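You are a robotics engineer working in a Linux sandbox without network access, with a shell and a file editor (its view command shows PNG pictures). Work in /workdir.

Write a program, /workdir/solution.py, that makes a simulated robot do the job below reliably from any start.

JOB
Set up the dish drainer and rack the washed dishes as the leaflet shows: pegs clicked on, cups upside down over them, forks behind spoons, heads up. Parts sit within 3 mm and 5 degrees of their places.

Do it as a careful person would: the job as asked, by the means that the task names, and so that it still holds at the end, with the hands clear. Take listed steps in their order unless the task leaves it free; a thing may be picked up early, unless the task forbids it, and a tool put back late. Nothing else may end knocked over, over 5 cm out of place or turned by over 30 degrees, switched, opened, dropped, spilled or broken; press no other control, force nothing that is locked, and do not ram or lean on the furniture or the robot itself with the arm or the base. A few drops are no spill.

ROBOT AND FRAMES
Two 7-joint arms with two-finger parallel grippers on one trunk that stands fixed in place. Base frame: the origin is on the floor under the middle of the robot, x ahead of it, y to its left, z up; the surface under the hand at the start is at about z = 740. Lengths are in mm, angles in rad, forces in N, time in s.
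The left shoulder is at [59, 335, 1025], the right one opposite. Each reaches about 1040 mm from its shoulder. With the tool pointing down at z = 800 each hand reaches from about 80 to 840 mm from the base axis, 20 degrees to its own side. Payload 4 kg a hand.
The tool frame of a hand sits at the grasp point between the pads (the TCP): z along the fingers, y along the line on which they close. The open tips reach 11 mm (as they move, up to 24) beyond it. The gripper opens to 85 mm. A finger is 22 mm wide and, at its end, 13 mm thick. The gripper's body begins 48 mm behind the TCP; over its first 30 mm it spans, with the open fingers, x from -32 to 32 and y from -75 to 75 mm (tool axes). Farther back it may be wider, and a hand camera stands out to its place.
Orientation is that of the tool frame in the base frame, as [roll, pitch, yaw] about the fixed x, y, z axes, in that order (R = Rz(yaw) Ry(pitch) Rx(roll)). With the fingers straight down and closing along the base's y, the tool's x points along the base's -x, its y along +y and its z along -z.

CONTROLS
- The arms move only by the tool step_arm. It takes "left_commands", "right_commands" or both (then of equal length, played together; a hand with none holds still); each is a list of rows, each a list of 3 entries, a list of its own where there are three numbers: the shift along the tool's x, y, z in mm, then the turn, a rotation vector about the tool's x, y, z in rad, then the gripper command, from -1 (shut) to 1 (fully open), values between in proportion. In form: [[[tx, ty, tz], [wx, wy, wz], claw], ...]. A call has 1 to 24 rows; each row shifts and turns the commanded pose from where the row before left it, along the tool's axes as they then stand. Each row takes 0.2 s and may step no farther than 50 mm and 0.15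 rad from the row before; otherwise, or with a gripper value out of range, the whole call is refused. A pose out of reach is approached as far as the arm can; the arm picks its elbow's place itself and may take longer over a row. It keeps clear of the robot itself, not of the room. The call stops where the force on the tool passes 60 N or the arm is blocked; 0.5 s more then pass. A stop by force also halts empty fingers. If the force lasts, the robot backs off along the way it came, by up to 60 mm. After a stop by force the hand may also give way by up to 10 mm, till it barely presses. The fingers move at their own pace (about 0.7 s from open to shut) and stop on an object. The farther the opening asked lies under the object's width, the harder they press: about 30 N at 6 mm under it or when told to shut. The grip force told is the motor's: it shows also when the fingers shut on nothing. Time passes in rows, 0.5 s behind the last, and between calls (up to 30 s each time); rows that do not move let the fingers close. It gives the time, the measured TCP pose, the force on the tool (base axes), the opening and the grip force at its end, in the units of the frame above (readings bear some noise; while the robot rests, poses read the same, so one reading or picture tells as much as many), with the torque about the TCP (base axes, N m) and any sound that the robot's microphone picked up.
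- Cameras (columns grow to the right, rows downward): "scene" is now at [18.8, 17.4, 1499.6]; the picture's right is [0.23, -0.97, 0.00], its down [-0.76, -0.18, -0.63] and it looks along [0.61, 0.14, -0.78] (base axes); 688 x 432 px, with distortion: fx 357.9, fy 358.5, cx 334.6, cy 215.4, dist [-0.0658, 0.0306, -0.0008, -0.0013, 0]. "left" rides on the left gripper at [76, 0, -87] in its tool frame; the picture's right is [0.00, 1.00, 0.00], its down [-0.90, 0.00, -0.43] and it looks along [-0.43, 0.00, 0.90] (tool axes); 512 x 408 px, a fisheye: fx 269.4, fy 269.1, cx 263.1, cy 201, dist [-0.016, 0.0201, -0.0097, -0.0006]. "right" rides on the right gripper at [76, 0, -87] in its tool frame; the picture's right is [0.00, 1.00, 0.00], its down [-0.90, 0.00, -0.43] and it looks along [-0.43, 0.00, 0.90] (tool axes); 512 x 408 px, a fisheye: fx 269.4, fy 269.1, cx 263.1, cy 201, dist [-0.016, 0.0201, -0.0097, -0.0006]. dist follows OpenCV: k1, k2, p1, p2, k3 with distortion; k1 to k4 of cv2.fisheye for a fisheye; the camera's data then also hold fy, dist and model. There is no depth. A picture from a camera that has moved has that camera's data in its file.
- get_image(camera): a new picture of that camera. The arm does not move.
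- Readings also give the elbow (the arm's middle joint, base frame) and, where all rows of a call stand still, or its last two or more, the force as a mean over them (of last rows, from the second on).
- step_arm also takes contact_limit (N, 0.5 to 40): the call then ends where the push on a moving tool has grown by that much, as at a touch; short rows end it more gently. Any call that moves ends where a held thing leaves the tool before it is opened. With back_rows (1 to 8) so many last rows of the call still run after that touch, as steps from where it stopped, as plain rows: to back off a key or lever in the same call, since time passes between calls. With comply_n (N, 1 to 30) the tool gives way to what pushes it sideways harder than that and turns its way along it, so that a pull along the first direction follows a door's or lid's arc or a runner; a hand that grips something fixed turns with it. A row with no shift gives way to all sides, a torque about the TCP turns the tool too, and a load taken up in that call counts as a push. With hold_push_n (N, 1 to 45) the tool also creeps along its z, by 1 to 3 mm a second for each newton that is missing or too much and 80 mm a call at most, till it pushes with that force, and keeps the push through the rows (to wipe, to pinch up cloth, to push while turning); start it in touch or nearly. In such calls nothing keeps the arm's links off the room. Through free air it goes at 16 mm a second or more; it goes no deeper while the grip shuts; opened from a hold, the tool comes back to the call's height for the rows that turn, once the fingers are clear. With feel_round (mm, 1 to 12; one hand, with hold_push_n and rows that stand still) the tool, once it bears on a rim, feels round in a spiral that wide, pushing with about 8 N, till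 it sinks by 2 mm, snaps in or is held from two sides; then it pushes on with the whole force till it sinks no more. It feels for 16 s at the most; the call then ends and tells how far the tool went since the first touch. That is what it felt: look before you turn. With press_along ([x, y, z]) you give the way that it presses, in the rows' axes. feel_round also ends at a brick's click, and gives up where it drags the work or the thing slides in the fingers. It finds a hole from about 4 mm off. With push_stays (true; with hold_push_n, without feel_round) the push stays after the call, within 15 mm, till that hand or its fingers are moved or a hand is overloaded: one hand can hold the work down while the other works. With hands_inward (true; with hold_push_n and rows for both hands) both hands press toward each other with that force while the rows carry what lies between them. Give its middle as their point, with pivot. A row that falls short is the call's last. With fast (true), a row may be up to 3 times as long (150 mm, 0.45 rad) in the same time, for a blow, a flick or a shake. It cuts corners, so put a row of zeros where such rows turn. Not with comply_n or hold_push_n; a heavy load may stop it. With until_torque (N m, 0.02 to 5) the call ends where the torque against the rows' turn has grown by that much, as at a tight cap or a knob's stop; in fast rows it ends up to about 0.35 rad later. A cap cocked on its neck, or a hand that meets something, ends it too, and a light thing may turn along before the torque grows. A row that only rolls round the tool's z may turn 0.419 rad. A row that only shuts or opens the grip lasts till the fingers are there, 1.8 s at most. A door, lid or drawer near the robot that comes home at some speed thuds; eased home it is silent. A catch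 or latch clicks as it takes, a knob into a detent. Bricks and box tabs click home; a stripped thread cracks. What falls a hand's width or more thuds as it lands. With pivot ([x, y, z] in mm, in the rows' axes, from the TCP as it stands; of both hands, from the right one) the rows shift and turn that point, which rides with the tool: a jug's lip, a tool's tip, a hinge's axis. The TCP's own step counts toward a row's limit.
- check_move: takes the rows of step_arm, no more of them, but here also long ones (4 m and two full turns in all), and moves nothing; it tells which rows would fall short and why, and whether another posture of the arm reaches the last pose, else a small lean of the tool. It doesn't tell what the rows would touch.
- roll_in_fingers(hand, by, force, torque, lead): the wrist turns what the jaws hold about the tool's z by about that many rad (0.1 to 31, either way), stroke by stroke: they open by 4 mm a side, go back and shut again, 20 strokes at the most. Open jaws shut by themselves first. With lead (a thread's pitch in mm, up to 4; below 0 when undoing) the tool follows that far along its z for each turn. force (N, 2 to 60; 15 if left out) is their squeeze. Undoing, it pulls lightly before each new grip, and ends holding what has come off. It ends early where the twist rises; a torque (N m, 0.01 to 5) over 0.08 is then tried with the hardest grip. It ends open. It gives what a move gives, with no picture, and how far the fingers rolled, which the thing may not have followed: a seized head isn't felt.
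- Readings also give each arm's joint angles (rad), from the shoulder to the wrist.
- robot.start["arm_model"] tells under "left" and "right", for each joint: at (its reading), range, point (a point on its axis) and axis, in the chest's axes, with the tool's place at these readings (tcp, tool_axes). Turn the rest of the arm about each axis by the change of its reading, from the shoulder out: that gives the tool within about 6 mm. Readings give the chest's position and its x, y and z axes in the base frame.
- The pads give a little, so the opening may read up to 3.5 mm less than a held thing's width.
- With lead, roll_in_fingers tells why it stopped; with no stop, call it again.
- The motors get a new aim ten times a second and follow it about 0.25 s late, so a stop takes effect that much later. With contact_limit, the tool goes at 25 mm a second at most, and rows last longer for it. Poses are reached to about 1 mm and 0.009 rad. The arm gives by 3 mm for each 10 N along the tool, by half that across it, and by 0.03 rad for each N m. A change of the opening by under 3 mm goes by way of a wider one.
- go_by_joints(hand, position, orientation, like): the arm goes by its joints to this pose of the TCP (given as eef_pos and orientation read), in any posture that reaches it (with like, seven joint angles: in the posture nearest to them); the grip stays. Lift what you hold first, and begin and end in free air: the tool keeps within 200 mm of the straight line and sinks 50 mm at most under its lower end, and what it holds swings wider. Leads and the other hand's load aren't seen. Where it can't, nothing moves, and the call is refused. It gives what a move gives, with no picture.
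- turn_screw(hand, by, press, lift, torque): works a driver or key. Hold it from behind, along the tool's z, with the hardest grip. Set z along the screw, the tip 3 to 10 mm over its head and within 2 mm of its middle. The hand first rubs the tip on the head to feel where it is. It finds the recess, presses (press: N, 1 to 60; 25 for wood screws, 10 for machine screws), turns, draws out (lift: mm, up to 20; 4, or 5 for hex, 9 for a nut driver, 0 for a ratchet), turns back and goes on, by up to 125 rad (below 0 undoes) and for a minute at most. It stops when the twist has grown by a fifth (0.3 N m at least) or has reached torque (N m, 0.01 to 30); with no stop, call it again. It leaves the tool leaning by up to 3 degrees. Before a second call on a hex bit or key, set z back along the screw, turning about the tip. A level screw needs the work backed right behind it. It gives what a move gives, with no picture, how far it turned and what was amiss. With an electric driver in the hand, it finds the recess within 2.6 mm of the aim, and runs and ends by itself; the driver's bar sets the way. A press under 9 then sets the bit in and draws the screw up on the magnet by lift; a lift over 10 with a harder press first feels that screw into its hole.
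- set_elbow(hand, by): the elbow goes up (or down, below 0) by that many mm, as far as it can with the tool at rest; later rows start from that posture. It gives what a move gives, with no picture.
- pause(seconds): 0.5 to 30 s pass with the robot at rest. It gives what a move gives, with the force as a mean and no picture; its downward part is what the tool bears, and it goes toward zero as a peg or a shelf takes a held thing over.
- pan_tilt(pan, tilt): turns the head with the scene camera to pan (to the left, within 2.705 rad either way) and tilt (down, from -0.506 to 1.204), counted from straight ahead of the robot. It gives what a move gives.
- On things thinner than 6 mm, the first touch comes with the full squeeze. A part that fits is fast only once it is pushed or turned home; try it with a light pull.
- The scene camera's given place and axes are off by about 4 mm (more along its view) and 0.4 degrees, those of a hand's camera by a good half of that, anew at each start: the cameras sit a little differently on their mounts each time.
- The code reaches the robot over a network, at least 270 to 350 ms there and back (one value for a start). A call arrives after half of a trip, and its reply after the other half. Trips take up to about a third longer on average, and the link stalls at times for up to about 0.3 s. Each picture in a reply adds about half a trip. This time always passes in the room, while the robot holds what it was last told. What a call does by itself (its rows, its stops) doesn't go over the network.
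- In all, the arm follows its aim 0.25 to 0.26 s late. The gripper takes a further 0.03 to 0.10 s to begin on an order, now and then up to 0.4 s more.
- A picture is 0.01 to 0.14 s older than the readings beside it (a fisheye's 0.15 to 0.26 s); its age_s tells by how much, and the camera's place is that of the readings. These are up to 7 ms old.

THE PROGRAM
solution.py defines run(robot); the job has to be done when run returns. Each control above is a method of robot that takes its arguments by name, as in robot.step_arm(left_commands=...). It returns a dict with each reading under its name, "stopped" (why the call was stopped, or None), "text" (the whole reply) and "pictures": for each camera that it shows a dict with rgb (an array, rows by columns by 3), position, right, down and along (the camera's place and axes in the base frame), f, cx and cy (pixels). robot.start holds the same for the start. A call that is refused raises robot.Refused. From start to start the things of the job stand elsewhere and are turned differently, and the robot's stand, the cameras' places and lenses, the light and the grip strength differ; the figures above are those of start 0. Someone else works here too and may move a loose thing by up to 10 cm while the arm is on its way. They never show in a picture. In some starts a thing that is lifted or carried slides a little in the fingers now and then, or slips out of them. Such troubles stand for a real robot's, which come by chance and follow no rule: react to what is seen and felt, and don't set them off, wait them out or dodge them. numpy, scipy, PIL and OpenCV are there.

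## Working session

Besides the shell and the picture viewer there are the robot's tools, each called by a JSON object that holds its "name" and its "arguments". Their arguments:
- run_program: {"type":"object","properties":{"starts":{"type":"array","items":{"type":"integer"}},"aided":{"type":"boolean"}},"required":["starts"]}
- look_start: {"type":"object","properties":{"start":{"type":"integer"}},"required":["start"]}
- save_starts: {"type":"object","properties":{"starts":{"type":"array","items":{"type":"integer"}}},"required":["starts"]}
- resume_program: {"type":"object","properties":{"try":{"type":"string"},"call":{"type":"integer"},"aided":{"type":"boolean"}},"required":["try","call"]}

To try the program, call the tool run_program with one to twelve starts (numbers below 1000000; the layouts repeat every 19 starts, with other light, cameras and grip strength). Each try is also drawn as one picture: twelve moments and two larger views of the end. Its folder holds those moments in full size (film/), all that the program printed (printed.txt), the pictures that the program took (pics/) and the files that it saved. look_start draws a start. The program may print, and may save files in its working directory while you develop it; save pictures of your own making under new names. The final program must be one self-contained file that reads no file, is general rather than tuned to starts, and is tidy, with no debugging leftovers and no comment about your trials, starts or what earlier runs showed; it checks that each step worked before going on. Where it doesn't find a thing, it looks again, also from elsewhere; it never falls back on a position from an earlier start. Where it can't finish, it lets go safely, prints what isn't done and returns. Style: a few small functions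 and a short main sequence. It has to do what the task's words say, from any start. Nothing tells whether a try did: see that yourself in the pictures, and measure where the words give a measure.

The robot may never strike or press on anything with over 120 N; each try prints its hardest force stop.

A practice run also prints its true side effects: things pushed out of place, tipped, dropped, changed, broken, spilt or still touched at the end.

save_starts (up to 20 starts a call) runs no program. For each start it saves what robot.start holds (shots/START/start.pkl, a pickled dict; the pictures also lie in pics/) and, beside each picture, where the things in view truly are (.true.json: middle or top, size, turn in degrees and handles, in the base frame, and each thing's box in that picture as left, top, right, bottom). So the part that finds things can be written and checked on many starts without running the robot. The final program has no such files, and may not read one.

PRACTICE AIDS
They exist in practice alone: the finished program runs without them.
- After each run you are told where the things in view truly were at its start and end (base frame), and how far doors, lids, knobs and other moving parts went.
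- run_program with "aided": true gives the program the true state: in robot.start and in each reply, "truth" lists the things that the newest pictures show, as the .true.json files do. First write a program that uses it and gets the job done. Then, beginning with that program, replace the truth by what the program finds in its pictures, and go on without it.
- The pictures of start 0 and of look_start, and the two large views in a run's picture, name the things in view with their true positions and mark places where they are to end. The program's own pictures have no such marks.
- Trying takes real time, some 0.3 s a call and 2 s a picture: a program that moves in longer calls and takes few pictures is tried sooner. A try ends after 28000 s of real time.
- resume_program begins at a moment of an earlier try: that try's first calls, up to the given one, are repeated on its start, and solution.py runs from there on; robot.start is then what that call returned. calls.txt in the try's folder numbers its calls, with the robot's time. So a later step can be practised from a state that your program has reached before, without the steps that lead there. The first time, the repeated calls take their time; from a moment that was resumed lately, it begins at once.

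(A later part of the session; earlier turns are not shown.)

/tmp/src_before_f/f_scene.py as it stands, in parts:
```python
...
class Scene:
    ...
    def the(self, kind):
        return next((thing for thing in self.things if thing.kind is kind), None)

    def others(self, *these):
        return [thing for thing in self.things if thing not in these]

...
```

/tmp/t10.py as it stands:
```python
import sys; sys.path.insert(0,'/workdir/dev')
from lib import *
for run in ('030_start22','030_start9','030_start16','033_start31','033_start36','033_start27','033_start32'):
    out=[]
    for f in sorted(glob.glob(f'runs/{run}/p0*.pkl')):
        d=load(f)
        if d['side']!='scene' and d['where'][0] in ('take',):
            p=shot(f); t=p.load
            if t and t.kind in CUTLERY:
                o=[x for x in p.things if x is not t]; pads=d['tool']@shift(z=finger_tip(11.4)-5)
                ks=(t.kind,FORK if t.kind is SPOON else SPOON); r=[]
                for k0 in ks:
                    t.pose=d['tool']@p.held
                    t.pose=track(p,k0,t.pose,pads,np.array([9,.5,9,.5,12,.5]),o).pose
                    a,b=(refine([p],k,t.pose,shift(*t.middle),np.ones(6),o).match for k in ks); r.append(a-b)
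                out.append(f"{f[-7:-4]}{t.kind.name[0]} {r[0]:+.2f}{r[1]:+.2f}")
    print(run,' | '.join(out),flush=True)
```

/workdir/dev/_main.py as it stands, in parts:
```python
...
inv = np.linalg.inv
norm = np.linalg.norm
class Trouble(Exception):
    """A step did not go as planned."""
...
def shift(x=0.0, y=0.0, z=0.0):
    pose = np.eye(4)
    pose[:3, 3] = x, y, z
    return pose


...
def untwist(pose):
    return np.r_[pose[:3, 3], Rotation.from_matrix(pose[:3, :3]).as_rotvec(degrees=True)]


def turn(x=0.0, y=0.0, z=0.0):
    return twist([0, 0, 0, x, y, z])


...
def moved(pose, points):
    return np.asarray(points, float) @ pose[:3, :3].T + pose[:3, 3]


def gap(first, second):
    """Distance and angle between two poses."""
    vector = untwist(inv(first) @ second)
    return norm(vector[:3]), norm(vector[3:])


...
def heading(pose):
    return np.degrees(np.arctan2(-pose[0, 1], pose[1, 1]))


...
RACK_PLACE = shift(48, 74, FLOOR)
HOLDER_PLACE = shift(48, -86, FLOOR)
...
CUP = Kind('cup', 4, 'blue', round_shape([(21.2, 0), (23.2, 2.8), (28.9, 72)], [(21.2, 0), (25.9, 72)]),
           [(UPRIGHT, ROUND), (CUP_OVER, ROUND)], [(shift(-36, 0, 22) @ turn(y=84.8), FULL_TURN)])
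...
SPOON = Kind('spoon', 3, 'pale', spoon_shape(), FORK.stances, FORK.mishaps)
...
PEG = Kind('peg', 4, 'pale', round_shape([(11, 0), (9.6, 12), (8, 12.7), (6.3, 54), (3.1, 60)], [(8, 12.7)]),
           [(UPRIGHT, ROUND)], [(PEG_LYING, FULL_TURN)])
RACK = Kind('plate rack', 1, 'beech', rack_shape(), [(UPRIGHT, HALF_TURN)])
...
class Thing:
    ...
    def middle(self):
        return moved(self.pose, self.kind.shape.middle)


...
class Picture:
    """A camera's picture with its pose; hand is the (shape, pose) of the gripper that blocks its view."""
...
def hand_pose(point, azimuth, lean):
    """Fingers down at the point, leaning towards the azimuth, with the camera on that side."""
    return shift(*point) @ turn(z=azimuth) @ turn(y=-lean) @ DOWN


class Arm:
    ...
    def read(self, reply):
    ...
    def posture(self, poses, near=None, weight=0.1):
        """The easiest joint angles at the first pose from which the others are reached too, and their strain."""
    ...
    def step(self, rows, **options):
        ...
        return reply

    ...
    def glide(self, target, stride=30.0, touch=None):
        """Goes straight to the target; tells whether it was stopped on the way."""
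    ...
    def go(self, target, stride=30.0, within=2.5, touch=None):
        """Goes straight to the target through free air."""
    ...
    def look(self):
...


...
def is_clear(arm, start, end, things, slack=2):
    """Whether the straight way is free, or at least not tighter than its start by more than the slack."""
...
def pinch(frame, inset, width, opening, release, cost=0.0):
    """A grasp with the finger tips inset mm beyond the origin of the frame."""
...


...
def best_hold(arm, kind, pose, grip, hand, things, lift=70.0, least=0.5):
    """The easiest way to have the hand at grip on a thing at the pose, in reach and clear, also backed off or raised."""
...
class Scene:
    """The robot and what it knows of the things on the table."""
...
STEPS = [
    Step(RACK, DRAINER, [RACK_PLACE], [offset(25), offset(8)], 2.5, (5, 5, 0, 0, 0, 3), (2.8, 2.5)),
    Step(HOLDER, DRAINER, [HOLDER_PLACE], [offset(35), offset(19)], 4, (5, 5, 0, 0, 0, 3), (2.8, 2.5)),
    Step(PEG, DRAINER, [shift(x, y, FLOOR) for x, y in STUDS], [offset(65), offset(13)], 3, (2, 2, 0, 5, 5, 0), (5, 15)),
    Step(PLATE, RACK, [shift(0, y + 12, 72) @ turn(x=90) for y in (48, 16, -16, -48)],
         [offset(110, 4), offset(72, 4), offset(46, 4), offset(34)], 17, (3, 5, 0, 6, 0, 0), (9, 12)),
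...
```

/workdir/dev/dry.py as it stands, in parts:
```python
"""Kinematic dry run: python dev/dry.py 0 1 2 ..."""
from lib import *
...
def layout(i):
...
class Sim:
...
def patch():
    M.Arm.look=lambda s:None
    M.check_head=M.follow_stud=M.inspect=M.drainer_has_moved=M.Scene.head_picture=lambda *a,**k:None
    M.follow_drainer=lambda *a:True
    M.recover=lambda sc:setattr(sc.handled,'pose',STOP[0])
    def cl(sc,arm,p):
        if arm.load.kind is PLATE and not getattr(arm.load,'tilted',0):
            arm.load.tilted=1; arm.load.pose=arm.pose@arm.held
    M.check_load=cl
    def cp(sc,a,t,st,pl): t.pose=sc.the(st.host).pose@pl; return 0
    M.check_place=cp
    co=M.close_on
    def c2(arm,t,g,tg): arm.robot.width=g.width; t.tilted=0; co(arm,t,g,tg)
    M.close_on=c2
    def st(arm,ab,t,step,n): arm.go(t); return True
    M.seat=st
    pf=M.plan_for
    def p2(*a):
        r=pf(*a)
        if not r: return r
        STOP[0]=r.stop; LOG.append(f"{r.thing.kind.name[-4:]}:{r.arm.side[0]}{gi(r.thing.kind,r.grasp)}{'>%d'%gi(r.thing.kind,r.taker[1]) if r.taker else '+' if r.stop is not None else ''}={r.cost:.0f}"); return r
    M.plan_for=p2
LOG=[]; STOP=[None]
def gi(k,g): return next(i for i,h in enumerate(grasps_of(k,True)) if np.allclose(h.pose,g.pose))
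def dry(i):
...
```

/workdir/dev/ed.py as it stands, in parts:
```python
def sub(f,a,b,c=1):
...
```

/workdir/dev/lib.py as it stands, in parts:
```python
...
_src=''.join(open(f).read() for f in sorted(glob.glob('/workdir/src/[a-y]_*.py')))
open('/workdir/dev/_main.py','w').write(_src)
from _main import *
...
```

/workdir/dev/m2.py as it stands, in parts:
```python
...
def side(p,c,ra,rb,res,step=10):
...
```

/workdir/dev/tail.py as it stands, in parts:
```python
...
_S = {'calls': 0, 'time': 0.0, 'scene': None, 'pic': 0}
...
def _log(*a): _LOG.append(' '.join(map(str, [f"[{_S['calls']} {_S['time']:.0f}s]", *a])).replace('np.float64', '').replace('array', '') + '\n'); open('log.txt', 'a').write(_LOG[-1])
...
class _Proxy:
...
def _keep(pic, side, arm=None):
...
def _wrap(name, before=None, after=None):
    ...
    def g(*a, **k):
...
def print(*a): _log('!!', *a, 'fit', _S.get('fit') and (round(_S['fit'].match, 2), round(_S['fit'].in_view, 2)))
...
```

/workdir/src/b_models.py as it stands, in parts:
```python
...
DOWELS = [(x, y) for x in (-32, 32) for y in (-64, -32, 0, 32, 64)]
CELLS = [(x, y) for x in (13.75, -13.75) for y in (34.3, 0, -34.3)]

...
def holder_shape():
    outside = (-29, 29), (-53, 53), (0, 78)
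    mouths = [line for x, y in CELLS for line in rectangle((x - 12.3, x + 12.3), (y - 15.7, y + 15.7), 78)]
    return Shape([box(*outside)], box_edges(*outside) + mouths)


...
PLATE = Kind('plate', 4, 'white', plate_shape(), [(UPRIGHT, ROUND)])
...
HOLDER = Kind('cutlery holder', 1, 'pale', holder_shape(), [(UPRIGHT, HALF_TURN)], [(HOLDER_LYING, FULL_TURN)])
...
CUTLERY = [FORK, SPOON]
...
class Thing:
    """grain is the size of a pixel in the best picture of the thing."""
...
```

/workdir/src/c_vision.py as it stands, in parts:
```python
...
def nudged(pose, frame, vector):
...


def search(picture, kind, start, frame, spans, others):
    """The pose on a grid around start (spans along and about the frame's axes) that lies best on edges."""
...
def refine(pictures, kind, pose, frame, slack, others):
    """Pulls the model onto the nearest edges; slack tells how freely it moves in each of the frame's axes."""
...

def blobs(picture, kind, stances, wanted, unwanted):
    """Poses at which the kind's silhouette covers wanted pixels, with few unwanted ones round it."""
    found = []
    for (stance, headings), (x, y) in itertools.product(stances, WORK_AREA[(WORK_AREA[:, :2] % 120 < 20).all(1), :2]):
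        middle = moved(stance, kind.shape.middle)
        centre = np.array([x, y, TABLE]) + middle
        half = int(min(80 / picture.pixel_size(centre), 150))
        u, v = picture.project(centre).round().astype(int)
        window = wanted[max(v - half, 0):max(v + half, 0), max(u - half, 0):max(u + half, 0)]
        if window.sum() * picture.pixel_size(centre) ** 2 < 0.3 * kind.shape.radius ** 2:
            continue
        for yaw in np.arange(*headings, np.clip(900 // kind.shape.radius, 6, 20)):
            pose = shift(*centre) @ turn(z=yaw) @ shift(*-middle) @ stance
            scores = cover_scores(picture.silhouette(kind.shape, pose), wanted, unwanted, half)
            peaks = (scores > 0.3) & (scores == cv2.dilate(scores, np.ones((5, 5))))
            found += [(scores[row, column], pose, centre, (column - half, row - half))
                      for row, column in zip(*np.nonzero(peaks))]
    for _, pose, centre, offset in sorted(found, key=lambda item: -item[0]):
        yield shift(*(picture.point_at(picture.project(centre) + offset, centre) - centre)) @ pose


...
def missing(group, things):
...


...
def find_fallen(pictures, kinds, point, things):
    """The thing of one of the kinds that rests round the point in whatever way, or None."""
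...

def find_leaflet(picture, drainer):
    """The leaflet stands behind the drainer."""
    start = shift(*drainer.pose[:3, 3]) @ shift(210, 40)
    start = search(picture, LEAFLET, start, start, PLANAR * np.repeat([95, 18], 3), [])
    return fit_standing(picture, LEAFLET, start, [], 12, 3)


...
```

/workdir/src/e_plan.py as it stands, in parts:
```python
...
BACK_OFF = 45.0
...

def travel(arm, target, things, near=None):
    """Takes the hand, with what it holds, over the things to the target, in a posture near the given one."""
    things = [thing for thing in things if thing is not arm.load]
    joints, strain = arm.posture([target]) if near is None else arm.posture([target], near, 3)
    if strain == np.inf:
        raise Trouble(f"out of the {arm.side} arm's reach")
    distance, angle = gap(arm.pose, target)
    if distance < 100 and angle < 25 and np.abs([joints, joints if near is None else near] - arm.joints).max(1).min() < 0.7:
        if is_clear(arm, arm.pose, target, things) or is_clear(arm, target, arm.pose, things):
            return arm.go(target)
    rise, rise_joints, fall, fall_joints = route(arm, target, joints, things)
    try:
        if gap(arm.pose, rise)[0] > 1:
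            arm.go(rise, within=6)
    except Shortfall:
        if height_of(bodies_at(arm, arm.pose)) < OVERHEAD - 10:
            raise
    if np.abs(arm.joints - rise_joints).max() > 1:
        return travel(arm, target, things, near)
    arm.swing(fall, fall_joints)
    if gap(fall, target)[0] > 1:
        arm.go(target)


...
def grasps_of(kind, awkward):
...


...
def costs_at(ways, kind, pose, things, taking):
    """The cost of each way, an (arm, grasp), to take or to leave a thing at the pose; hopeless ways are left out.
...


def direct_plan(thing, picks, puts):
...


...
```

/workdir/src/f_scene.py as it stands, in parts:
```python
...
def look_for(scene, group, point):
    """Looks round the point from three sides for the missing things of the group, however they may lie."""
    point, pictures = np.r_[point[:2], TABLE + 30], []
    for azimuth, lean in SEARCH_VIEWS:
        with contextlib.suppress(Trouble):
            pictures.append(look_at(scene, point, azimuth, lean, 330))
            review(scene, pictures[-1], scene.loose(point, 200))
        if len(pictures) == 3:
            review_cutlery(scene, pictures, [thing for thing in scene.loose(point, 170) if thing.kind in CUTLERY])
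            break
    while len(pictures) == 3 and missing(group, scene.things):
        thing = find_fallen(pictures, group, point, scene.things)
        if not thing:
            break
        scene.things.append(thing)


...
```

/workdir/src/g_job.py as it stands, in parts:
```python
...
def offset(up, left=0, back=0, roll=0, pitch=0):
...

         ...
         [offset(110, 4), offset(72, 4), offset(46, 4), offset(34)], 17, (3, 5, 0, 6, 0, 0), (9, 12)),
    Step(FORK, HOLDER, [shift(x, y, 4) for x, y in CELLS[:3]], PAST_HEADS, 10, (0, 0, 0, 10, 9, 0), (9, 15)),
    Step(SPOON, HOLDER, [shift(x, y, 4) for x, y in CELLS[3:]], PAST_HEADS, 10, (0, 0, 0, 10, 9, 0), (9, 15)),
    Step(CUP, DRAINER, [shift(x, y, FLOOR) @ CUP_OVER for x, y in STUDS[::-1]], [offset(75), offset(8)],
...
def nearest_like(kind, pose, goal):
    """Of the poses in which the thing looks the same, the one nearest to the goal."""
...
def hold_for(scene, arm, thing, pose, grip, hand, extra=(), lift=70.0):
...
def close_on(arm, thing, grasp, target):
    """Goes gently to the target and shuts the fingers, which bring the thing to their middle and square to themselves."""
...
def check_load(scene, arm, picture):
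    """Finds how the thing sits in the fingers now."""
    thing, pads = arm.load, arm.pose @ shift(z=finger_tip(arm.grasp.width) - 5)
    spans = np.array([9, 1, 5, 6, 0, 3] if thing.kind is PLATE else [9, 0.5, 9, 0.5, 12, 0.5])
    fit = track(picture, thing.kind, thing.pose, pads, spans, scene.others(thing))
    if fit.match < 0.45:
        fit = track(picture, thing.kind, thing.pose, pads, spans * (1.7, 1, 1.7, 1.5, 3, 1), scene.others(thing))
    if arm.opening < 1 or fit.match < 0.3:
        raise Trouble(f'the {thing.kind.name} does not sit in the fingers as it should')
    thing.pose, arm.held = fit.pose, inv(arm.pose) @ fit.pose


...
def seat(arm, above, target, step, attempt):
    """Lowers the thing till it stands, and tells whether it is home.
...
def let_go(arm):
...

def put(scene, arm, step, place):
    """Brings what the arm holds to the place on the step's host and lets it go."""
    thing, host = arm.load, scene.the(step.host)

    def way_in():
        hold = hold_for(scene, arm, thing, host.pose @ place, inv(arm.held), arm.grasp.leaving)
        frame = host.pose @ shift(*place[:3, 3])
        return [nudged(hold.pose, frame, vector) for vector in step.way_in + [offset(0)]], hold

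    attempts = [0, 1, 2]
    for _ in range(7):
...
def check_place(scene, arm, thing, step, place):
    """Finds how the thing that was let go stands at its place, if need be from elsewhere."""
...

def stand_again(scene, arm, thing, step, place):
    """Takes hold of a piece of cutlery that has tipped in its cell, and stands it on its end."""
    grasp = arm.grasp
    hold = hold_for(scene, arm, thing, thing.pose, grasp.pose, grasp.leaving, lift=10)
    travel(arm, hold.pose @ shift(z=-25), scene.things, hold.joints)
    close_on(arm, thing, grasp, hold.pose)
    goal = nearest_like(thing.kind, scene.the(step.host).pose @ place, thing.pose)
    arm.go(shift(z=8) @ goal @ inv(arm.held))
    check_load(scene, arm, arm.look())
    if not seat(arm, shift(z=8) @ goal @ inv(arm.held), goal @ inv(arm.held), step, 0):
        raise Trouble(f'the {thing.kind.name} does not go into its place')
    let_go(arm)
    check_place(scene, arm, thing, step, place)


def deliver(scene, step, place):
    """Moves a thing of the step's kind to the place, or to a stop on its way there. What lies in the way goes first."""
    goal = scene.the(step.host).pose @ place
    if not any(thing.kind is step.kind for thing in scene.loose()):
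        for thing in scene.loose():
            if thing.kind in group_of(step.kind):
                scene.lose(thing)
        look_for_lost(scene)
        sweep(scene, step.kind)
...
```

```bash
cd /workdir; cp -r src /tmp/src_bak_0430; cat > /tmp/e1.py <<'EOF'
import sys,re; sys.path.insert(0,'/workdir/dev')
from ed import sub
sub('src/c_vision.py','''def blobs(picture''','''def fit_in_cell(pictures, kind, cell, others):
    """Fits a piece of cutlery that stands in a cell of the holder, upright or tipped. The last picture sees it aslant."""
    fits = []
    for roll, pitch in itertools.product((0, -7.5, 7.5), (0, -6.5, 6.5)):
        start = cell @ turn(roll, pitch)
        frame, spans = start @ shift(z=75), np.array([3, 1.5, 0, 2 * bool(roll), 4 * bool(pitch), 0])
        fits.append(refine(pictures, kind, search(pictures[-1], kind, start, frame, spans, others), frame, spans / 2, others))
    return max(fits, key=lambda fit: fit.match)


def blobs(picture''')
sub('src/c_vision.py','''def find_leaflet(''','''def find_in_cells(pictures, holder, things):
    """The piece of cutlery that stands in the holder and is not among the things, or None."""
    cells = [holder.pose @ cell for cell in CELLS]
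    fits = [(fit_in_cell(pictures, kind, cell, things), kind) for cell in cells for kind in CUTLERY
            if not any(thing.kind in CUTLERY and gap(thing.pose, cell)[0] < 15 for thing in things)]
    fits.sort(key=lambda item: -item[0].match)
    return next((Thing(kind, fit.pose, grain=1.0, fallen=True) for fit, kind in fits if fit.match > 0.65), None)


def find_leaflet(''')
sub('src/b_models.py','CELLS = [(x, y) for x in (13.75, -13.75) for y in (34.3, 0, -34.3)]','CELLS = [shift(x, y, 4) for x in (13.75, -13.75) for y in (34.3, 0, -34.3)]')
sub('src/b_models.py','mouths = [line for x, y in CELLS for line in','mouths = [line for x, y in np.array(CELLS)[:, :2, 3] for line in')
sub('src/g_job.py','[shift(x, y, 4) for x, y in CELLS[:3]]','CELLS[:3]')
sub('src/g_job.py','[shift(x, y, 4) for x, y in CELLS[3:]]','CELLS[3:]')
sub('src/f_scene.py','''    while len(pictures) == 3 and missing(group, scene.things):
        thing = find_fallen(pictures, group, point, scene.things)
''','''    holder = scene.the(HOLDER)
    by_holder = group is CUTLERY and holder and holder.placed and norm(holder.middle - point) < 150
    while len(pictures) == 3 and missing(group, scene.things):
        thing = by_holder and find_in_cells(pictures, holder, scene.things) or find_fallen(pictures, group, point, scene.things)
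''')
sub('src/e_plan.py','def travel(arm, target, things, near=None):','def travel(arm, target, things, near=None, tries=4):')
sub('src/e_plan.py','''    if strain == np.inf:
        raise Trouble(f"out of''','''    if strain == np.inf or not tries:
        raise Trouble(f"out of''')
sub('src/e_plan.py','return travel(arm, target, things, near)','return travel(arm, target, things, near, tries - 1)')
sub('src/g_job.py','''    spans = np.array([9, 1, 5, 6, 0, 3] if thing.kind is PLATE else [9, 0.5, 9, 0.5, 12, 0.5])''','''    spans = np.array([9, 1, 5, 6, 0, 3] if thing.kind is PLATE else [9, 0.5, 3 if thing.kind in CUTLERY else 9, 0.5, 12, 0.5])''')
s=open('src/g_job.py').read()
a=s.index('def stand_again'); b=s.index('def deliver')
s=s[:a]+'''def check_cell(scene, arm, thing, goal):
    """Finds, from in front and from aside, how a piece of cutlery that was let go stands in its cell."""
    pictures = [arm.look()]
    travel(arm, nudged(arm.pose, goal, offset(15, -70)), scene.things, arm.joints)
    fit = fit_in_cell(pictures + [arm.look()], thing.kind, goal, scene.others(thing))
    if fit.match < 0.5:
        raise Trouble(f'the {thing.kind.name} is not in its place')
    thing.pose = fit.pose


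def stand_upright(scene, arm, thing, step, place):
    """Cutlery may tip in its cell as it is let go. It is then stood on its end again, leaning a little the other way."""
    goal = aim = scene.the(step.host).pose @ place
    ways = [(arm, grasp) for grasp in grasps_of(thing.kind, True)]
    for tries_left in range(9, -1, -1):
        check_cell(scene, arm, thing, goal)
        tipped = untwist(inv(goal) @ thing.pose)
        if norm(tipped[:3]) < 3 and norm(tipped[3:]) < 3:
            return
        grasp = direct_plan(thing, *(costs_at(ways, thing.kind, pose, scene.others(thing), False)
                                     for pose in (thing.pose, goal))).grasp
        if not grasp or not tries_left:
            return print(f'A {thing.kind.name} leans in its cell.')
        hold = hold_for(scene, arm, thing, thing.pose, grasp.pose, grasp.leaving)
        arm.grasp = grasp
        travel(arm, hold.pose @ shift(z=-BACK_OFF), scene.things, arm.joints)
        arm.go(hold.pose @ shift(z=-20), within=1)
        close_on(arm, thing, grasp, hold.pose)
        aim = aim @ turn(y=-0.4 * np.sign(tipped[4].round()))
        target = nearest_like(thing.kind, aim, thing.pose) @ inv(arm.held)
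        if not seat(arm, shift(z=8) @ target, target, step, 0):
            raise Trouble(f'the {thing.kind.name} does not go into its place')
        let_go(arm)


'''+s[b:]
s=s.replace('''    put(scene, arm, step, place)
    check_place(scene, arm, thing, step, place)
''','''    put(scene, arm, step, place)
    (stand_upright if thing.kind in CUTLERY else check_place)(scene, arm, thing, step, place)
''')
open('src/g_job.py','w').write(s)
sub('dev/dry.py','''    M.check_place=cp
''','''    M.check_place=cp
    rng=np.random.default_rng(0); seq=itertools.cycle([(0,10),(0,-10),(8,-8),(0,6),(0,-6),(0,0)])
    def cc(sc,a,t,goal):
        travel(a, nudged(a.pose, goal, offset(15, -70)), sc.things, a.joints)
        r,p=next(seq); F=goal@shift(z=75); t.pose=goal@shift(z=75)@shift(8.3*np.sign(p),-10*np.sign(r))@turn(r,p)@shift(z=-75); LOG.append(f'[{gi(t.kind,a.grasp)}:{a.robot.t:.0f}]')
    M.check_cell=cc
''')
EOF
python /tmp/e1.py; grep -n "CELLS" src/*.py dev/*.py | grep -v _main; (K="cutlery holder,fork,spoon" V=1 timeout 550 python dev/dry.py 7 1 > /tmp/d1.txt 2>&1 &  sleep 3; K="cutlery holder,fork,spoon" V=1 timeout 550 python dev/dry.py 2 6 > /tmp/d2.txt 2>&1; wait); cat /tmp/d1.txt /tmp/d2.txt
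```

```text
src/b_models.py:10:CELLS = [shift(x, y, 4) for x in (13.75, -13.75) for y in (34.3, 0, -34.3)]
src/b_models.py:47:    mouths = [line for x, y in np.array(CELLS)[:, :2, 3] for line in rectangle((x - 12.3, x + 12.3), (y - 15.7, y + 15.7), 78)]
src/c_vision.py:452:    cells = [holder.pose @ cell for cell in CELLS]
src/g_job.py:30:    Step(FORK, HOLDER, CELLS[:3], PAST_HEADS, 10, (0, 0, 0, 10, 9, 0), (9, 15)),
src/g_job.py:31:    Step(SPOON, HOLDER, CELLS[3:], PAST_HEADS, 10, (0, 0, 0, 10, 9, 0), (9, 15)),
== 7 tray [491.  30.] -2 sim 470s cross 0 real 33s lder:r2=0 fork:r2=8 [2:99] [0:112] [0:126] [0:140] [15:163] [15:177] fork:r2=8 fork:r0=9 poon:r2=7 [2:310] [2:323] [2:337] [2:351] [2:365] [2:378] poon:r2=8 poon:r4=9 
     FAIL fork[1] out of the right arm's reach in ['stand_upright', 'cc', 'travel'] 
     FAIL fork[2] out of the right arm's reach in ['stand_upright', 'cc', 'travel'] 
     FAIL spoon[1] out of the right arm's reach in ['stand_upright', 'cc', 'travel'] 
     FAIL spoon[2] out of the right arm's reach in ['stand_upright', 'cc', 'travel']
== 1 tray [594.  82.] 1 sim 780s cross 0 real 66s lder:r2=1 fork:r2=7 [2:99] [0:112] [0:126] [0:140] [0:154] [0:167] fork:r0=7 [0:215] [0:229] [0:242] [0:256] [0:270] [0:284] fork:r0=7 [0:331] [2:345] [15:370] [15:384] [2:409] [15:435] poon:r2=7 [2:482] [0:495] [0:509] [0:523] [0:536] [0:550] poon:r0=7 [0:596] [0:610] [2:623] [0:637] [0:651] [0:664] poon:r0=7 [0:712] [2:726] [2:739] [2:753] [2:767] [2:780]
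== 2 tray [536. 111.] -5 sim 878s cross 0 real 74s lder:r2=0 fork:r2=7 [2:101] [0:114] [0:128] [15:155] [0:179] [0:193] fork:r0=7 [0:241] [0:254] [17:281] [15:295] [0:319] [0:333] fork:r0=7 [0:379] [2:393] [15:419] [15:433] [2:457] [15:486] poon:r0=7 [0:530] [0:544] [0:557] [17:584] [0:610] [0:624] poon:r0=8 [0:670] [2:683] [17:710] [17:724] [17:738] [17:752] poon:r2=8 [2:797] [17:823] [17:837] [17:850] [17:864] [17:878]
== 6 tray [682. -32.] 3 sim 776s cross 0 real 64s lder:r0=2 fork:r0=6 [0:106] [0:119] [0:133] [0:147] [0:161] [0:174] fork:r0=6 [0:221] [2:235] [2:248] [15:274] [2:300] [2:314] fork:r2=6 [2:361] [2:375] [10:388] [2:402] [2:416] [2:430] poon:r0=6 [0:476] [0:490] [0:503] [2:517] [0:531] [0:545] poon:r0=6 [0:592] [2:605] [2:619] [2:633] [2:646] [2:660] poon:r2=7 [2:707] [2:721] [2:735] [2:749] [2:762] [2:776]
```

```bash
cd /workdir; cat > /tmp/t22.py <<'EOF'
import sys; sys.path.insert(0,'/workdir/dev')
from dry import *
G=[pinch(hand_pose((0, 0, 90), 0, lean), 1, 11.4, 18, 18) for lean in (45,50,55,60,65,70,75,80)]
for i in map(int,sys.argv[1:]):
    sim=Sim(i); sc=sim.sc=Scene(sim); T=layout(i); D=T[0]
    T=[t for t in T if t.placed or t.kind is CUP]
    H=Thing(HOLDER,D.pose@HOLDER_PLACE,True); R=Thing(RACK,D.pose@RACK_PLACE,True)
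    T+=[H,R]+[Thing(PEG,D.pose@p,True) for p in STEPS[2].places]+[Thing(PLATE,R.pose@p,True) for p in STEPS[3].places]
    print('==',i,D.middle.round(),round(heading(D.pose)))
    for arm in sc.arms[1:]:
      for c in CELLS:
        goal=H.pose@c; out=[]
        for r,p in [(0,0),(0,10),(0,-10),(8,-8),(-8,-8),(8,8),(-8,8)]:
            pose=goal@shift(z=75)@shift(8.3*np.sign(p),-10*np.sign(r))@turn(r,p)@shift(z=-75)
            out.append(''.join('.' if (k:=best_hold(arm,SPOON,pose,g.pose,g.leaving,T).cost)==np.inf else str(min(int(k),9)) for g in G))
        print(arm.side[0],c[:2,3],*out,flush=True)
EOF
python /tmp/t22.py 7 1 2 6
```

```text
== 7 [491.  30. 752.] -2
r [13.75 34.3 ] 2234455. 11223345 34555... 455557.. ........ 12345555 ........
r [13.75  0.  ] 22344445 11223444 4445557. 555667.. 344568.. 12345555 22233456
r [ 13.75 -34.3 ] 2345555. 11234555 45555... 6....7.. 345668.. 12345555 12234566
r [-13.75  34.3 ] 23345555 11223455 44555665 56556666 44456666 22345555 ...7.778
r [-13.75   0.  ] 23455555 11234555 45555555 56666666 34567777 23455566 22234456
r [-13.75 -34.3 ] 24555555 11234555 55555555 ......65 45677777 23456... 22234566
== 1 [594.  82. 752.] 1
r [13.75 34.3 ] 1222334. 11122233 22334... 334456.. ........ 12233445 ........
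r [13.75  0.  ] 11223344 11112233 2333446. 334546.. 233446.. 11223444 12223334
r [ 13.75 -34.3 ] 1122334. 11112233 22334... 234445.. 233447.. 11223344 12222334
r [-13.75  34.3 ] 12233344 11122333 23344555 34445556 33334455 12233445 ...6.666
r [-13.75   0.  ] 12233444 11122333 23344444 34454455 23345567 12233444 12223344
r [-13.75 -34.3 ] 12233444 11122334 23344444 33444444 23345566 11223444 12223344
== 2 [536. 111. 752.] -5
r [13.75 34.3 ] 2223344. 11222334 23344... 345568.. ........ 22234456 ........
r [13.75  0.  ] 22233455 11222334 3344568. 445668.. 334457.. 12334556 22223344
r [ 13.75 -34.3 ] 1233445. 11123344 33445... 344446.. 334457.. 12234445 22223345
r [-13.75  34.3 ] 22234445 12222334 33445555 44566777 33344555 22334556 ...7.766
r [-13.75   0.  ] 22334455 11223344 33455555 45566777 33445667 22334566 22233445
r [-13.75 -34.3 ] 22334555 11223345 34455555 45455555 33455677 12334555 22233445
== 6 [682. -32. 752.] 3
r [13.75 34.3 ] 1112233. 01111223 12233... 233456.. ........ 11122344 ........
r [13.75  0.  ] 11122334 01111223 1223346. 233457.. 222346.. 11122345 11112233
r [ 13.75 -34.3 ] 1112234. 01111223 12234... 223446.. 222346.. 11122344 11112234
r [-13.75  34.3 ] 11122333 01111223 12234433 23345554 23233444 11122345 ...6.655
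r [-13.75   0.  ] 11122344 01111223 12234433 23445554 22334555 11122345 11122234
r [-13.75 -34.3 ] 11122344 01111223 12334433 23445544 22334555 11122344 11112234
```

```bash
cd /workdir; cat > /tmp/e2.py <<'EOF'
import sys,re; sys.path.insert(0,'/workdir/dev')
from ed import sub
sub('src/g_job.py','''    pictures = [arm.look()]
    travel(arm, nudged(arm.pose, goal, offset(15, -70)), scene.things, arm.joints)
    fit =''','''    pictures = [arm.look()]
    for aside in [nudged(arm.pose, goal, offset(15, left)) for left in (-70, 70, -45, 45)]:
        if arm.posture([arm.pose, aside])[1] < np.inf and is_clear(arm, arm.pose, aside, scene.things):
            arm.glide(aside, touch=10)
            break
    fit =''')
sub('src/g_job.py','''    ways = [(arm, grasp) for grasp in grasps_of(thing.kind, True)]
    for tries_left''','''    ways = [(arm, pinch(hand_pose((0, 0, 90), 0, lean), 4, 11.4, 18, 18)) for lean in (55, 62, 70)]
    for tries_left''')
sub('src/g_job.py','arm.glide(aside, touch=10)','arm.glide(aside)')
sub('dev/dry.py','''        travel(a, nudged(a.pose, goal, offset(15, -70)), sc.things, a.joints)
''','''        for left in (-70, 70, -45, 45, 0):
            aside=nudged(a.pose, goal, offset(15, left))
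            if a.posture([a.pose, aside])[1] < np.inf and is_clear(a, a.pose, aside, sc.things): a.glide(aside); break
''')
sub('dev/dry.py',"LOG.append(f'[{gi(t.kind,a.grasp)}:{a.robot.t:.0f}]')","LOG.append(f'[{left}:{np.degrees(np.arccos(-a.grasp.pose[2,2])):.0f}:{a.robot.t:.0f}]')")
sub('dev/dry.py',"[(0,10),(0,-10),(8,-8),(0,6),(0,-6),(0,0)]","[(0,10),(0,-10),(8,-8),(0,0)]")
EOF
python /tmp/e2.py; (K="cutlery holder,fork,spoon" V=1 timeout 550 python dev/dry.py 7 1 3 12 > /tmp/d1.txt 2>&1 &  K="cutlery holder,fork,spoon" V=1 timeout 550 python dev/dry.py 2 5 10 14 > /tmp/d2.txt 2>&1; wait); cat /tmp/d1.txt /tmp/d2.txt
```

```text
== 7 tray [491.  30.] -2 sim 653s cross 0 real 35s lder:r2=0 fork:r2=8 [-70:70:99] [-70:55:128] [-70:55:142] [-70:55:155] fork:r2=8 [70:70:203] [-70:55:237] [-70:55:250] [-70:55:264] fork:r0=9 [70:65:310] [70:55:324] [70:55:338] [70:70:352] poon:r2=7 [-70:70:406] [-70:55:424] [-70:55:438] [-70:55:451] poon:r2=8 [70:70:496] [-70:55:515] [-70:55:528] [-70:55:542] poon:r4=9 [70:75:604] [70:55:625] [70:55:639] [70:70:653]
== 1 tray [594.  82.] 1 sim 587s cross 0 real 25s lder:r2=1 fork:r2=7 [-70:70:99] [-70:55:116] [-70:55:130] [-70:55:144] fork:r0=7 [-70:65:190] [-70:55:204] [-70:55:218] [-70:55:232] fork:r0=7 [-70:65:279] [-70:55:292] [-70:55:306] [-70:55:320] poon:r2=7 [-70:70:367] [-70:55:385] [-70:55:399] [-70:55:413] poon:r0=7 [-70:65:458] [-70:55:472] [-70:55:485] [-70:55:499] poon:r0=7 [-70:65:546] [-70:55:560] [-70:55:573] [-70:55:587]
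== 3 tray [592. 142.] -0 sim 571s cross 0 real 21s lder:r3=1 fork:r2=6 [-70:70:99] [-70:55:113] [-70:55:127] [-70:55:140] fork:r2=6 [-70:70:184] [-70:55:198] [-70:55:212] [-70:55:226] fork:r0=7 [-70:65:270] [-70:55:284] [-70:55:298] [-70:55:312] poon:r2=7 [-70:70:356] [-70:55:370] [-70:55:384] [-70:55:398] poon:r2=7 [-70:70:442] [-70:55:456] [-70:55:470] [-70:55:484] poon:r0=7 [-70:65:529] [-70:55:543] [-70:55:557] [-70:55:571]
== 12 tray [577.  18.] 7 sim 577s cross 0 real 29s lder:r2=0 fork:r0=7 [-70:65:97] [-70:55:111] [-70:55:124] [-70:55:138] fork:r0=7 [-70:65:185] [-70:55:198] [-70:55:212] [-70:55:226] fork:r2=8 [-70:70:272] [-70:55:286] [-70:55:299] [-70:55:313] poon:r0=7 [-70:65:360] [-70:55:374] [-70:55:388] [-70:55:401] poon:r0=8 [-70:65:449] [-70:55:463] [-70:55:476] [-70:55:490] poon:r2=8 [70:70:536] [-70:55:550] [-70:55:563] [-70:55:577]
== 2 tray [536. 111.] -5 sim 586s cross 0 real 21s lder:r2=0 fork:r2=7 [-70:70:101] [-70:55:118] [-70:55:131] [-70:55:145] fork:r0=7 [-70:65:192] [-70:55:206] [-70:55:220] [-70:55:233] fork:r0=7 [-70:65:279] [-70:55:293] [-70:55:307] [-70:55:321] poon:r0=7 [-70:65:367] [-70:55:380] [-70:55:394] [-70:55:408] poon:r0=8 [-70:65:453] [-70:55:467] [-70:55:481] [-70:55:495] poon:r2=8 [-70:70:541] [-70:55:558] [-70:55:572] [-70:55:586]
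== 5 tray [539. 124.] -0 sim 578s cross 0 real 27s lder:r2=0 fork:r2=7 [-70:70:101] [-70:55:115] [-70:55:129] [-70:55:143] fork:r0=7 [-70:65:188] [-70:55:202] [-70:55:216] [-70:55:229] fork:r0=7 [-70:65:275] [-70:55:289] [-70:55:303] [-70:55:316] poon:r0=7 [-70:65:360] [-70:55:374] [-70:55:388] [-70:55:402] poon:r0=7 [-70:65:448] [-70:55:462] [-70:55:476] [-70:55:489] poon:r2=8 [-70:70:536] [-70:55:550] [-70:55:564] [-70:55:578]
== 10 tray [654.   9.] -1 sim 578s cross 0 real 25s lder:r7=4 fork:r2=6 [-70:70:97] [-70:55:114] [-70:55:128] [-70:55:142] fork:r0=6 [-70:65:187] [-70:55:200] [-70:55:214] [-70:55:228] fork:r0=6 [-70:65:273] [-70:55:287] [-70:55:301] [-70:55:315] poon:r0=6 [-70:65:359] [-70:55:373] [-70:55:387] [-70:55:400] poon:r0=6 [-70:65:446] [-70:55:460] [-70:55:474] [-70:55:487] poon:r2=7 [-70:70:533] [-70:55:550] [-70:55:564] [-70:55:578]
== 14 tray [679.  91.] 3 sim 568s cross 0 real 22s lder:r7=4 fork:r2=6 [-70:70:98] [-70:55:112] [-70:55:126] [-70:55:140] fork:r2=6 [-70:70:184] [-70:55:198] [-70:55:212] [-70:55:225] fork:r0=6 [-70:65:269] [-70:55:283] [-70:55:297] [-70:55:310] poon:r2=6 [-70:70:355] [-70:55:369] [-70:55:382] [-70:55:396] poon:r2=6 [-70:70:440] [-70:55:454] [-70:55:468] [-70:55:482] poon:r0=6 [-70:65:527] [-70:55:540] [-70:55:554] [-70:55:568]
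```

```bash
cd /workdir; cat > dev/exp_cell.py <<'EOF'

def _look3(s):
    rep = _S['rep'] = s.robot.get_image(camera=s.side)
    return _keep(Picture(rep['pictures'][s.side], s.pose @ s.camera, (s.shape, s.pose)), s.side, s)
Arm.look = _look3
def _t(thing, goal):
    c = [t for t in _S['rep'].get('truth', []) if t['name'] in ('fork', 'spoon') and norm(np.array(t['centre']) - moved(goal, (0, 0, 77))) < 18]
    if not c: return 'none'
    t = min(c, key=lambda t: norm(np.array(t['centre']) - thing.middle))
    return f"{t['name']} {moved(inv(goal), np.array(t['centre']))[:2]} t{t.get('tilt')}"
_cc = check_cell
def check_cell(sc, arm, thing, goal):
    try: _cc(sc, arm, thing, goal)
    finally: _log('  TRUTH', _t(thing, goal))
    _S['n'] = _S.get('n', 0) + 1
    if _S['n'] == 5: raise Trouble('lost on purpose')
EOF
cat >> dev/tail.py <<'EOF'
_wrap('fit_in_cell', None, lambda r, b, t, p, k, c, o: _log('  cell', k.name, untwist(inv(c) @ r.pose), 'mid', moved(inv(c) @ r.pose, (0, 0, 77))[:2], f'match {r.match:.2f} view {r.in_view:.2f} {t:.1f}s'))
_wrap('check_head', None, lambda r, b, t, sc, p, th: _log('  head?', th.kind.name, *[f'{refine([p], k, th.pose, shift(*th.middle), np.ones(6), sc.others(th)).match:.2f}' for k in CUTLERY]))
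EOF
cat dev/build.py; timeout 280 python /tmp/t10.py; python dev/build.py --skip "plate rack,peg,plate,cup" --caps 700,1500 --exp dev/exp_cell.py
```

```text
import sys,glob,base64,argparse
a=argparse.ArgumentParser(); a.add_argument('--final',action='store_true'); a.add_argument('--ck'); a.add_argument('--n',type=int,default=99); a.add_argument('--skip',default=''); a.add_argument('-v',action='store_true'); a.add_argument('--tail',default='dev/tail.py')
a.add_argument('--drop',default=''); a.add_argument('--only',action='store_true'); a.add_argument('--few',action='store_true')
a.add_argument('--caps',default='700,2700'); a.add_argument('--exp'); a=a.parse_args()
s=''.join(open(f).read() for f in sorted(glob.glob('/workdir/src/[a-y]_*.py')))
import pickle,os
if a.ck:
    st=pickle.load(open(a.ck,'rb')); st=st.get('state',st)
    if 'homes' not in st: st['homes']=[t[:2] for t in pickle.load(open(sorted(glob.glob(os.path.dirname(a.ck)+'/ck*'))[0],'rb'))['things'] if not t[2]]
    a.ck='/tmp/ck.pkl'; pickle.dump(st,open(a.ck,'wb'))
if not a.final:
    s+=open(a.tail).read()+f"\n_RESUME={base64.b64encode(open(a.ck,'rb').read()) if a.ck else None!r}\n_COUNT={a.n}\n_SKIP={a.skip.split(',')!r}\n_VERBOSE={a.v}\n_DROP={a.drop.split()!r}\n_CAPS=({a.caps})\n_ONLY={a.only}\n_FEW={a.drop.split()*a.few!r}\n"
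if a.exp: s+=open(a.exp).read()
open('/workdir/solution.py','w').write(s); compile(s,'solution.py','exec')
030_start22 385f +0.17+0.17 | 413f +0.16+0.16 | 443f +0.23+0.08 | 471s +0.23+0.23 | 499s +0.27+0.27 | 530s +0.23+0.23
030_start9 385f +0.12+0.12 | 416f +0.16+0.16 | 447f +0.15+0.16 | 477s +0.23+0.24 | 508s +0.24+0.24 | 538s +0.24+0.23
030_start16 390f +0.19+0.19 | 428f +0.22+0.22 | 460f +0.23+0.13 | 490s +0.27+0.27 | 519s +0.30+0.29 | 549s +0.27+0.27
033_start31 078f +0.16+0.13 | 111s +0.24+0.24 | 144f +0.11+0.12 | 179f +0.17+0.17 | 304s +0.08+0.08 | 338s +0.25+0.25 | 369s +0.26+0.27 | 415f -0.01-0.01 | 453s +0.18+0.18
033_start36 080f +0.19+0.12 | 110s +0.20+0.20 | 157f +0.12+0.13 | 186f +0.08+0.01 | 216f +0.14+0.14 | 263f +0.13+0.13 | 297f +0.19+0.13 | 324s +0.24+0.25
033_start27 103f +0.18+0.19 | 132s +0.23+0.22 | 159f +0.13+0.12 | 193f +0.20-0.00 | 225f +0.15+0.15 | 278f +0.14+0.14 | 312s +0.27+0.27 | 345s +0.23+0.24 | 377s +0.23+0.23 | 411s +0.23+0.23
033_start32 100f +0.07+0.08 | 137s +0.26+0.26 | 178f +0.11+0.11 | 206f +0.17+0.18 | 235f +0.11+0.12 | 281f +0.08+0.08 | 312s +0.18+0.18 | 341s +0.14+0.07 | 374s +0.19+0.19 | 402s +0.18+0.18
```

{"name": "run_program", "arguments": {"starts": [23,45,29,39], "aided": true}}

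```text
start 23: the program ran to its end; ended at 1535 s after 510 calls; force stops 0; side effects: none; picture: runs/040_start23/film.png
truly, at the start (base frame, mm): dish drainer middle [594.0, 137.0, 752.0], turned -94.0 degrees; plate rack middle [407.0, 210.0, 778.0], turned -93.0 degrees; small plate middle [445.0, 413.0, 752.0], turned -92.0 degrees; small plate middle [469.0, 605.0, 752.0], turned -145.0 degrees; small plate middle [654.0, 410.0, 752.0], turned 115.0 degrees; small plate middle [655.0, 596.0, 752.0], turned -89.0 degrees; juice cup middle [545.0, -84.0, 776.0], turned -95.0 degrees; juice cup middle [583.0, -215.0, 776.0], turned -92.0 degrees; juice cup middle [588.0, -325.0, 776.0], turned -87.0 degrees; juice cup middle [692.0, -259.0, 776.0], turned -99.0 degrees; cutlery holder middle [666.0, -112.0, 779.0], turned -26.0 degrees; fork middle [428.0, -156.0, 758.0], turned 98.0 degrees; fork middle [445.0, -281.0, 758.0], turned 98.0 degrees; fork middle [450.0, -322.0, 758.0], turned 98.0 degrees; spoon middle [433.0, -197.0, 758.0], turned 98.0 degrees; spoon middle [439.0, -239.0, 758.0], turned 98.0 degrees
truly, at the end (base frame, mm): dish drainer middle [594.0, 137.0, 752.0], turned -94.0 degrees; plate rack middle [407.0, 210.0, 778.0], turned -93.0 degrees; small plate middle [445.0, 413.0, 752.0], turned -92.0 degrees; small plate middle [469.0, 605.0, 752.0], turned -145.0 degrees; small plate middle [654.0, 410.0, 752.0], turned 115.0 degrees; small plate middle [655.0, 596.0, 752.0], turned -89.0 degrees; juice cup middle [545.0, -84.0, 776.0], turned -95.0 degrees; juice cup middle [583.0, -215.0, 776.0], turned -92.0 degrees; juice cup middle [588.0, -325.0, 776.0], turned -87.0 degrees; juice cup middle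 [692.0, -259.0, 776.0], turned -99.0 degrees; cutlery holder middle [637.0, 48.0, 787.0], turned 86.0 degrees; fork middle [651.0, 46.0, 830.0], turned 86.0 degrees; fork middle [661.0, 79.0, 829.0], turned 86.0 degrees; fork middle [659.0, 46.0, 830.0], turned 86.0 degrees; spoon middle [433.0, -197.0, 758.0], turned 98.0 degrees; spoon middle [625.0, 84.0, 830.0], turned 86.0 degrees
[367 1211s] !! FAILED Trouble('a fork could not be put in its place')
[458 1415s] !! FAILED Trouble('a spoon could not be put in its place')
[502 1522s] !! FAILED Trouble('a spoon could not be put in its place')
[510 1535s] FINISHED

start 45: the program ran to its end; ended at 737 s after 297 calls; force stops 0; side effects: none; picture: runs/040_start45/film.png
truly, at the start (base frame, mm): dish drainer middle [491.0, 30.0, 752.0], turned -92.0 degrees; plate rack middle [307.0, 118.0, 778.0], turned -91.0 degrees; small plate middle [321.0, 290.0, 752.0], turned -95.0 degrees; small plate middle [329.0, 464.0, 752.0], turned -97.0 degrees; small plate middle [521.0, 309.0, 752.0], turned -152.0 degrees; small plate middle [562.0, 527.0, 752.0], turned 13.0 degrees; juice cup middle [490.0, -196.0, 776.0], turned -80.0 degrees; juice cup middle [483.0, -302.0, 776.0], turned -100.0 degrees; juice cup middle [486.0, -427.0, 776.0], turned -91.0 degrees; juice cup middle [646.0, -324.0, 776.0], turned -97.0 degrees; cutlery holder middle [627.0, -216.0, 779.0], turned 59.0 degrees; fork middle [328.0, -246.0, 758.0], turned 93.0 degrees; fork middle [335.0, -371.0, 758.0], turned 93.0 degrees; fork middle [337.0, -413.0, 758.0], turned 93.0 degrees; spoon middle [330.0, -287.0, 758.0], turned 93.0 degrees; spoon middle [332.0, -329.0, 758.0], turned 93.0 degrees
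truly, at the end (base frame, mm): dish drainer middle [491.0, 30.0, 752.0], turned -92.0 degrees; plate rack middle [307.0, 118.0, 778.0], turned -91.0 degrees; small plate middle [321.0, 290.0, 752.0], turned -95.0 degrees; small plate middle [329.0, 464.0, 752.0], turned -97.0 degrees; small plate middle [521.0, 309.0, 752.0], turned -152.0 degrees; small plate middle [562.0, 527.0, 752.0], turned 13.0 degrees; juice cup middle [490.0, -196.0, 776.0], turned -80.0 degrees; juice cup middle [483.0, -302.0, 776.0], turned -100.0 degrees; juice cup middle [486.0, -427.0, 776.0], turned -91.0 degrees; juice cup middle [646.0, -324.0, 776.0], turned -97.0 degrees; cutlery holder middle [537.0, -58.0, 787.0], turned 88.0 degrees; fork middle [552.0, -25.0, 829.0], turned 89.0 degrees; fork middle [549.0, -93.0, 829.0], turned 89.0 degrees; fork middle [550.0, -58.0, 829.0], turned 89.0 degrees; spoon middle [516.0, -23.0, 829.0], turned 88.0 degrees; spoon middle [522.0, -57.0, 830.0], turned 89.0 degrees
[290 737s] FINISHED

start 29: the program ran to its end; ended at 2112 s after 700 calls; force stops 0; side effects: dr peg1 on the floor; dr peg3 on the floor; picture: runs/040_start29/film.png
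truly, at the start (base frame, mm): dish drainer middle [654.0, 9.0, 752.0], turned -91.0 degrees; plate rack middle [449.0, 114.0, 778.0], turned -89.0 degrees; small plate middle [543.0, 353.0, 752.0], turned 9.0 degrees; small plate middle [555.0, 510.0, 752.0], turned -3.0 degrees; small plate middle [782.0, 310.0, 752.0], turned 151.0 degrees; small plate middle [730.0, 517.0, 752.0], turned -91.0 degrees; juice cup middle [685.0, -218.0, 776.0], turned -100.0 degrees; juice cup middle [641.0, -316.0, 776.0], turned -107.0 degrees; juice cup middle [633.0, -428.0, 776.0], turned -84.0 degrees; juice cup middle [726.0, -413.0, 776.0], turned -75.0 degrees; cutlery holder middle [929.0, -369.0, 779.0], turned 94.0 degrees; fork middle [511.0, -251.0, 758.0], turned 85.0 degrees; fork middle [501.0, -376.0, 758.0], turned 85.0 degrees; fork middle [498.0, -418.0, 758.0], turned 85.0 degrees; spoon middle [508.0, -292.0, 758.0], turned 85.0 degrees; spoon middle [505.0, -334.0, 758.0], turned 85.0 degrees
truly, at the end (base frame, mm): dish drainer middle [484.0, -24.0, 766.0], turned -115.0 degrees; plate rack middle [415.0, 194.0, 778.0], turned -108.0 degrees; small plate middle [543.0, 353.0, 752.0], turned 9.0 degrees; small plate middle [555.0, 510.0, 752.0], turned -3.0 degrees; small plate middle [782.0, 310.0, 752.0], turned 151.0 degrees; small plate middle [730.0, 517.0, 752.0], turned -91.0 degrees; juice cup middle [642.0, -219.0, 766.0], turned -111.0 degrees; juice cup middle [641.0, -316.0, 776.0], turned -107.0 degrees; juice cup middle [633.0, -428.0, 776.0], turned -84.0 degrees; juice cup middle [726.0, -413.0, 776.0], turned -75.0 degrees; cutlery holder middle [628.0, -129.0, 794.0], turned 115.0 degrees; fork middle [676.0, -99.0, 755.0], turned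 97.0 degrees; fork middle [722.0, -156.0, 766.0], turned 64.0 degrees; fork middle [696.0, -125.0, 759.0], turned 96.0 degrees; spoon middle [744.0, -74.0, 744.0], turned 83.0 degrees; spoon middle [749.0, -76.0, 752.0], turned 9.0 degrees
[488 1395s] !! FAILED _Cap()
[692 2102s] !! FAILED _Cap()
[700 2112s] FINISHED

start 39: the program ran to its end; ended at 1769 s after 469 calls; force stops 0; side effects: none; picture: runs/040_start39/film.png
truly, at the start (base frame, mm): dish drainer middle [594.0, 81.0, 752.0], turned -89.0 degrees; plate rack middle [360.0, 201.0, 778.0], turned -87.0 degrees; small plate middle [408.0, 380.0, 752.0], turned -170.0 degrees; small plate middle [382.0, 575.0, 752.0], turned 15.0 degrees; small plate middle [576.0, 341.0, 752.0], turned -87.0 degrees; small plate middle [616.0, 519.0, 752.0], turned 82.0 degrees; juice cup middle [541.0, -147.0, 776.0], turned -150.0 degrees; juice cup middle [560.0, -245.0, 776.0], turned -106.0 degrees; juice cup middle [539.0, -358.0, 776.0], turned -91.0 degrees; juice cup middle [705.0, -335.0, 776.0], turned -58.0 degrees; cutlery holder middle [668.0, -186.0, 779.0], turned 87.0 degrees; fork middle [373.0, -168.0, 758.0], turned 102.0 degrees; fork middle [399.0, -291.0, 758.0], turned 102.0 degrees; fork middle [407.0, -332.0, 758.0], turned 102.0 degrees; spoon middle [382.0, -209.0, 758.0], turned 102.0 degrees; spoon middle [390.0, -250.0, 758.0], turned 102.0 degrees
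truly, at the end (base frame, mm): dish drainer middle [564.0, 82.0, 752.0], turned -88.0 degrees; plate rack middle [360.0, 201.0, 778.0], turned -87.0 degrees; small plate middle [408.0, 380.0, 752.0], turned -170.0 degrees; small plate middle [382.0, 575.0, 752.0], turned 15.0 degrees; small plate middle [576.0, 341.0, 752.0], turned -87.0 degrees; small plate middle [616.0, 519.0, 752.0], turned 82.0 degrees; juice cup middle [541.0, -148.0, 776.0], turned -150.0 degrees; juice cup middle [560.0, -245.0, 776.0], turned -106.0 degrees; juice cup middle [539.0, -358.0, 776.0], turned -91.0 degrees; juice cup middle [705.0, -335.0, 776.0], turned -58.0 degrees; cutlery holder middle [648.0, -1.0, 793.0], turned 91.0 degrees; fork middle [688.0, 32.0, 767.0], turned 91.0 degrees; fork middle [688.0, -1.0, 767.0], turned 91.0 degrees; fork middle [688.0, -34.0, 767.0], turned 91.0 degrees; spoon middle [382.0, -209.0, 758.0], turned 102.0 degrees; spoon middle [390.0, -250.0, 758.0], turned 102.0 degrees
[310 1043s] !! FAILED Trouble('a fork could not be put in its place')
[461 1748s] !! FAILED Trouble('a spoon could not be put in its place')
[469 1769s] FINISHED
```

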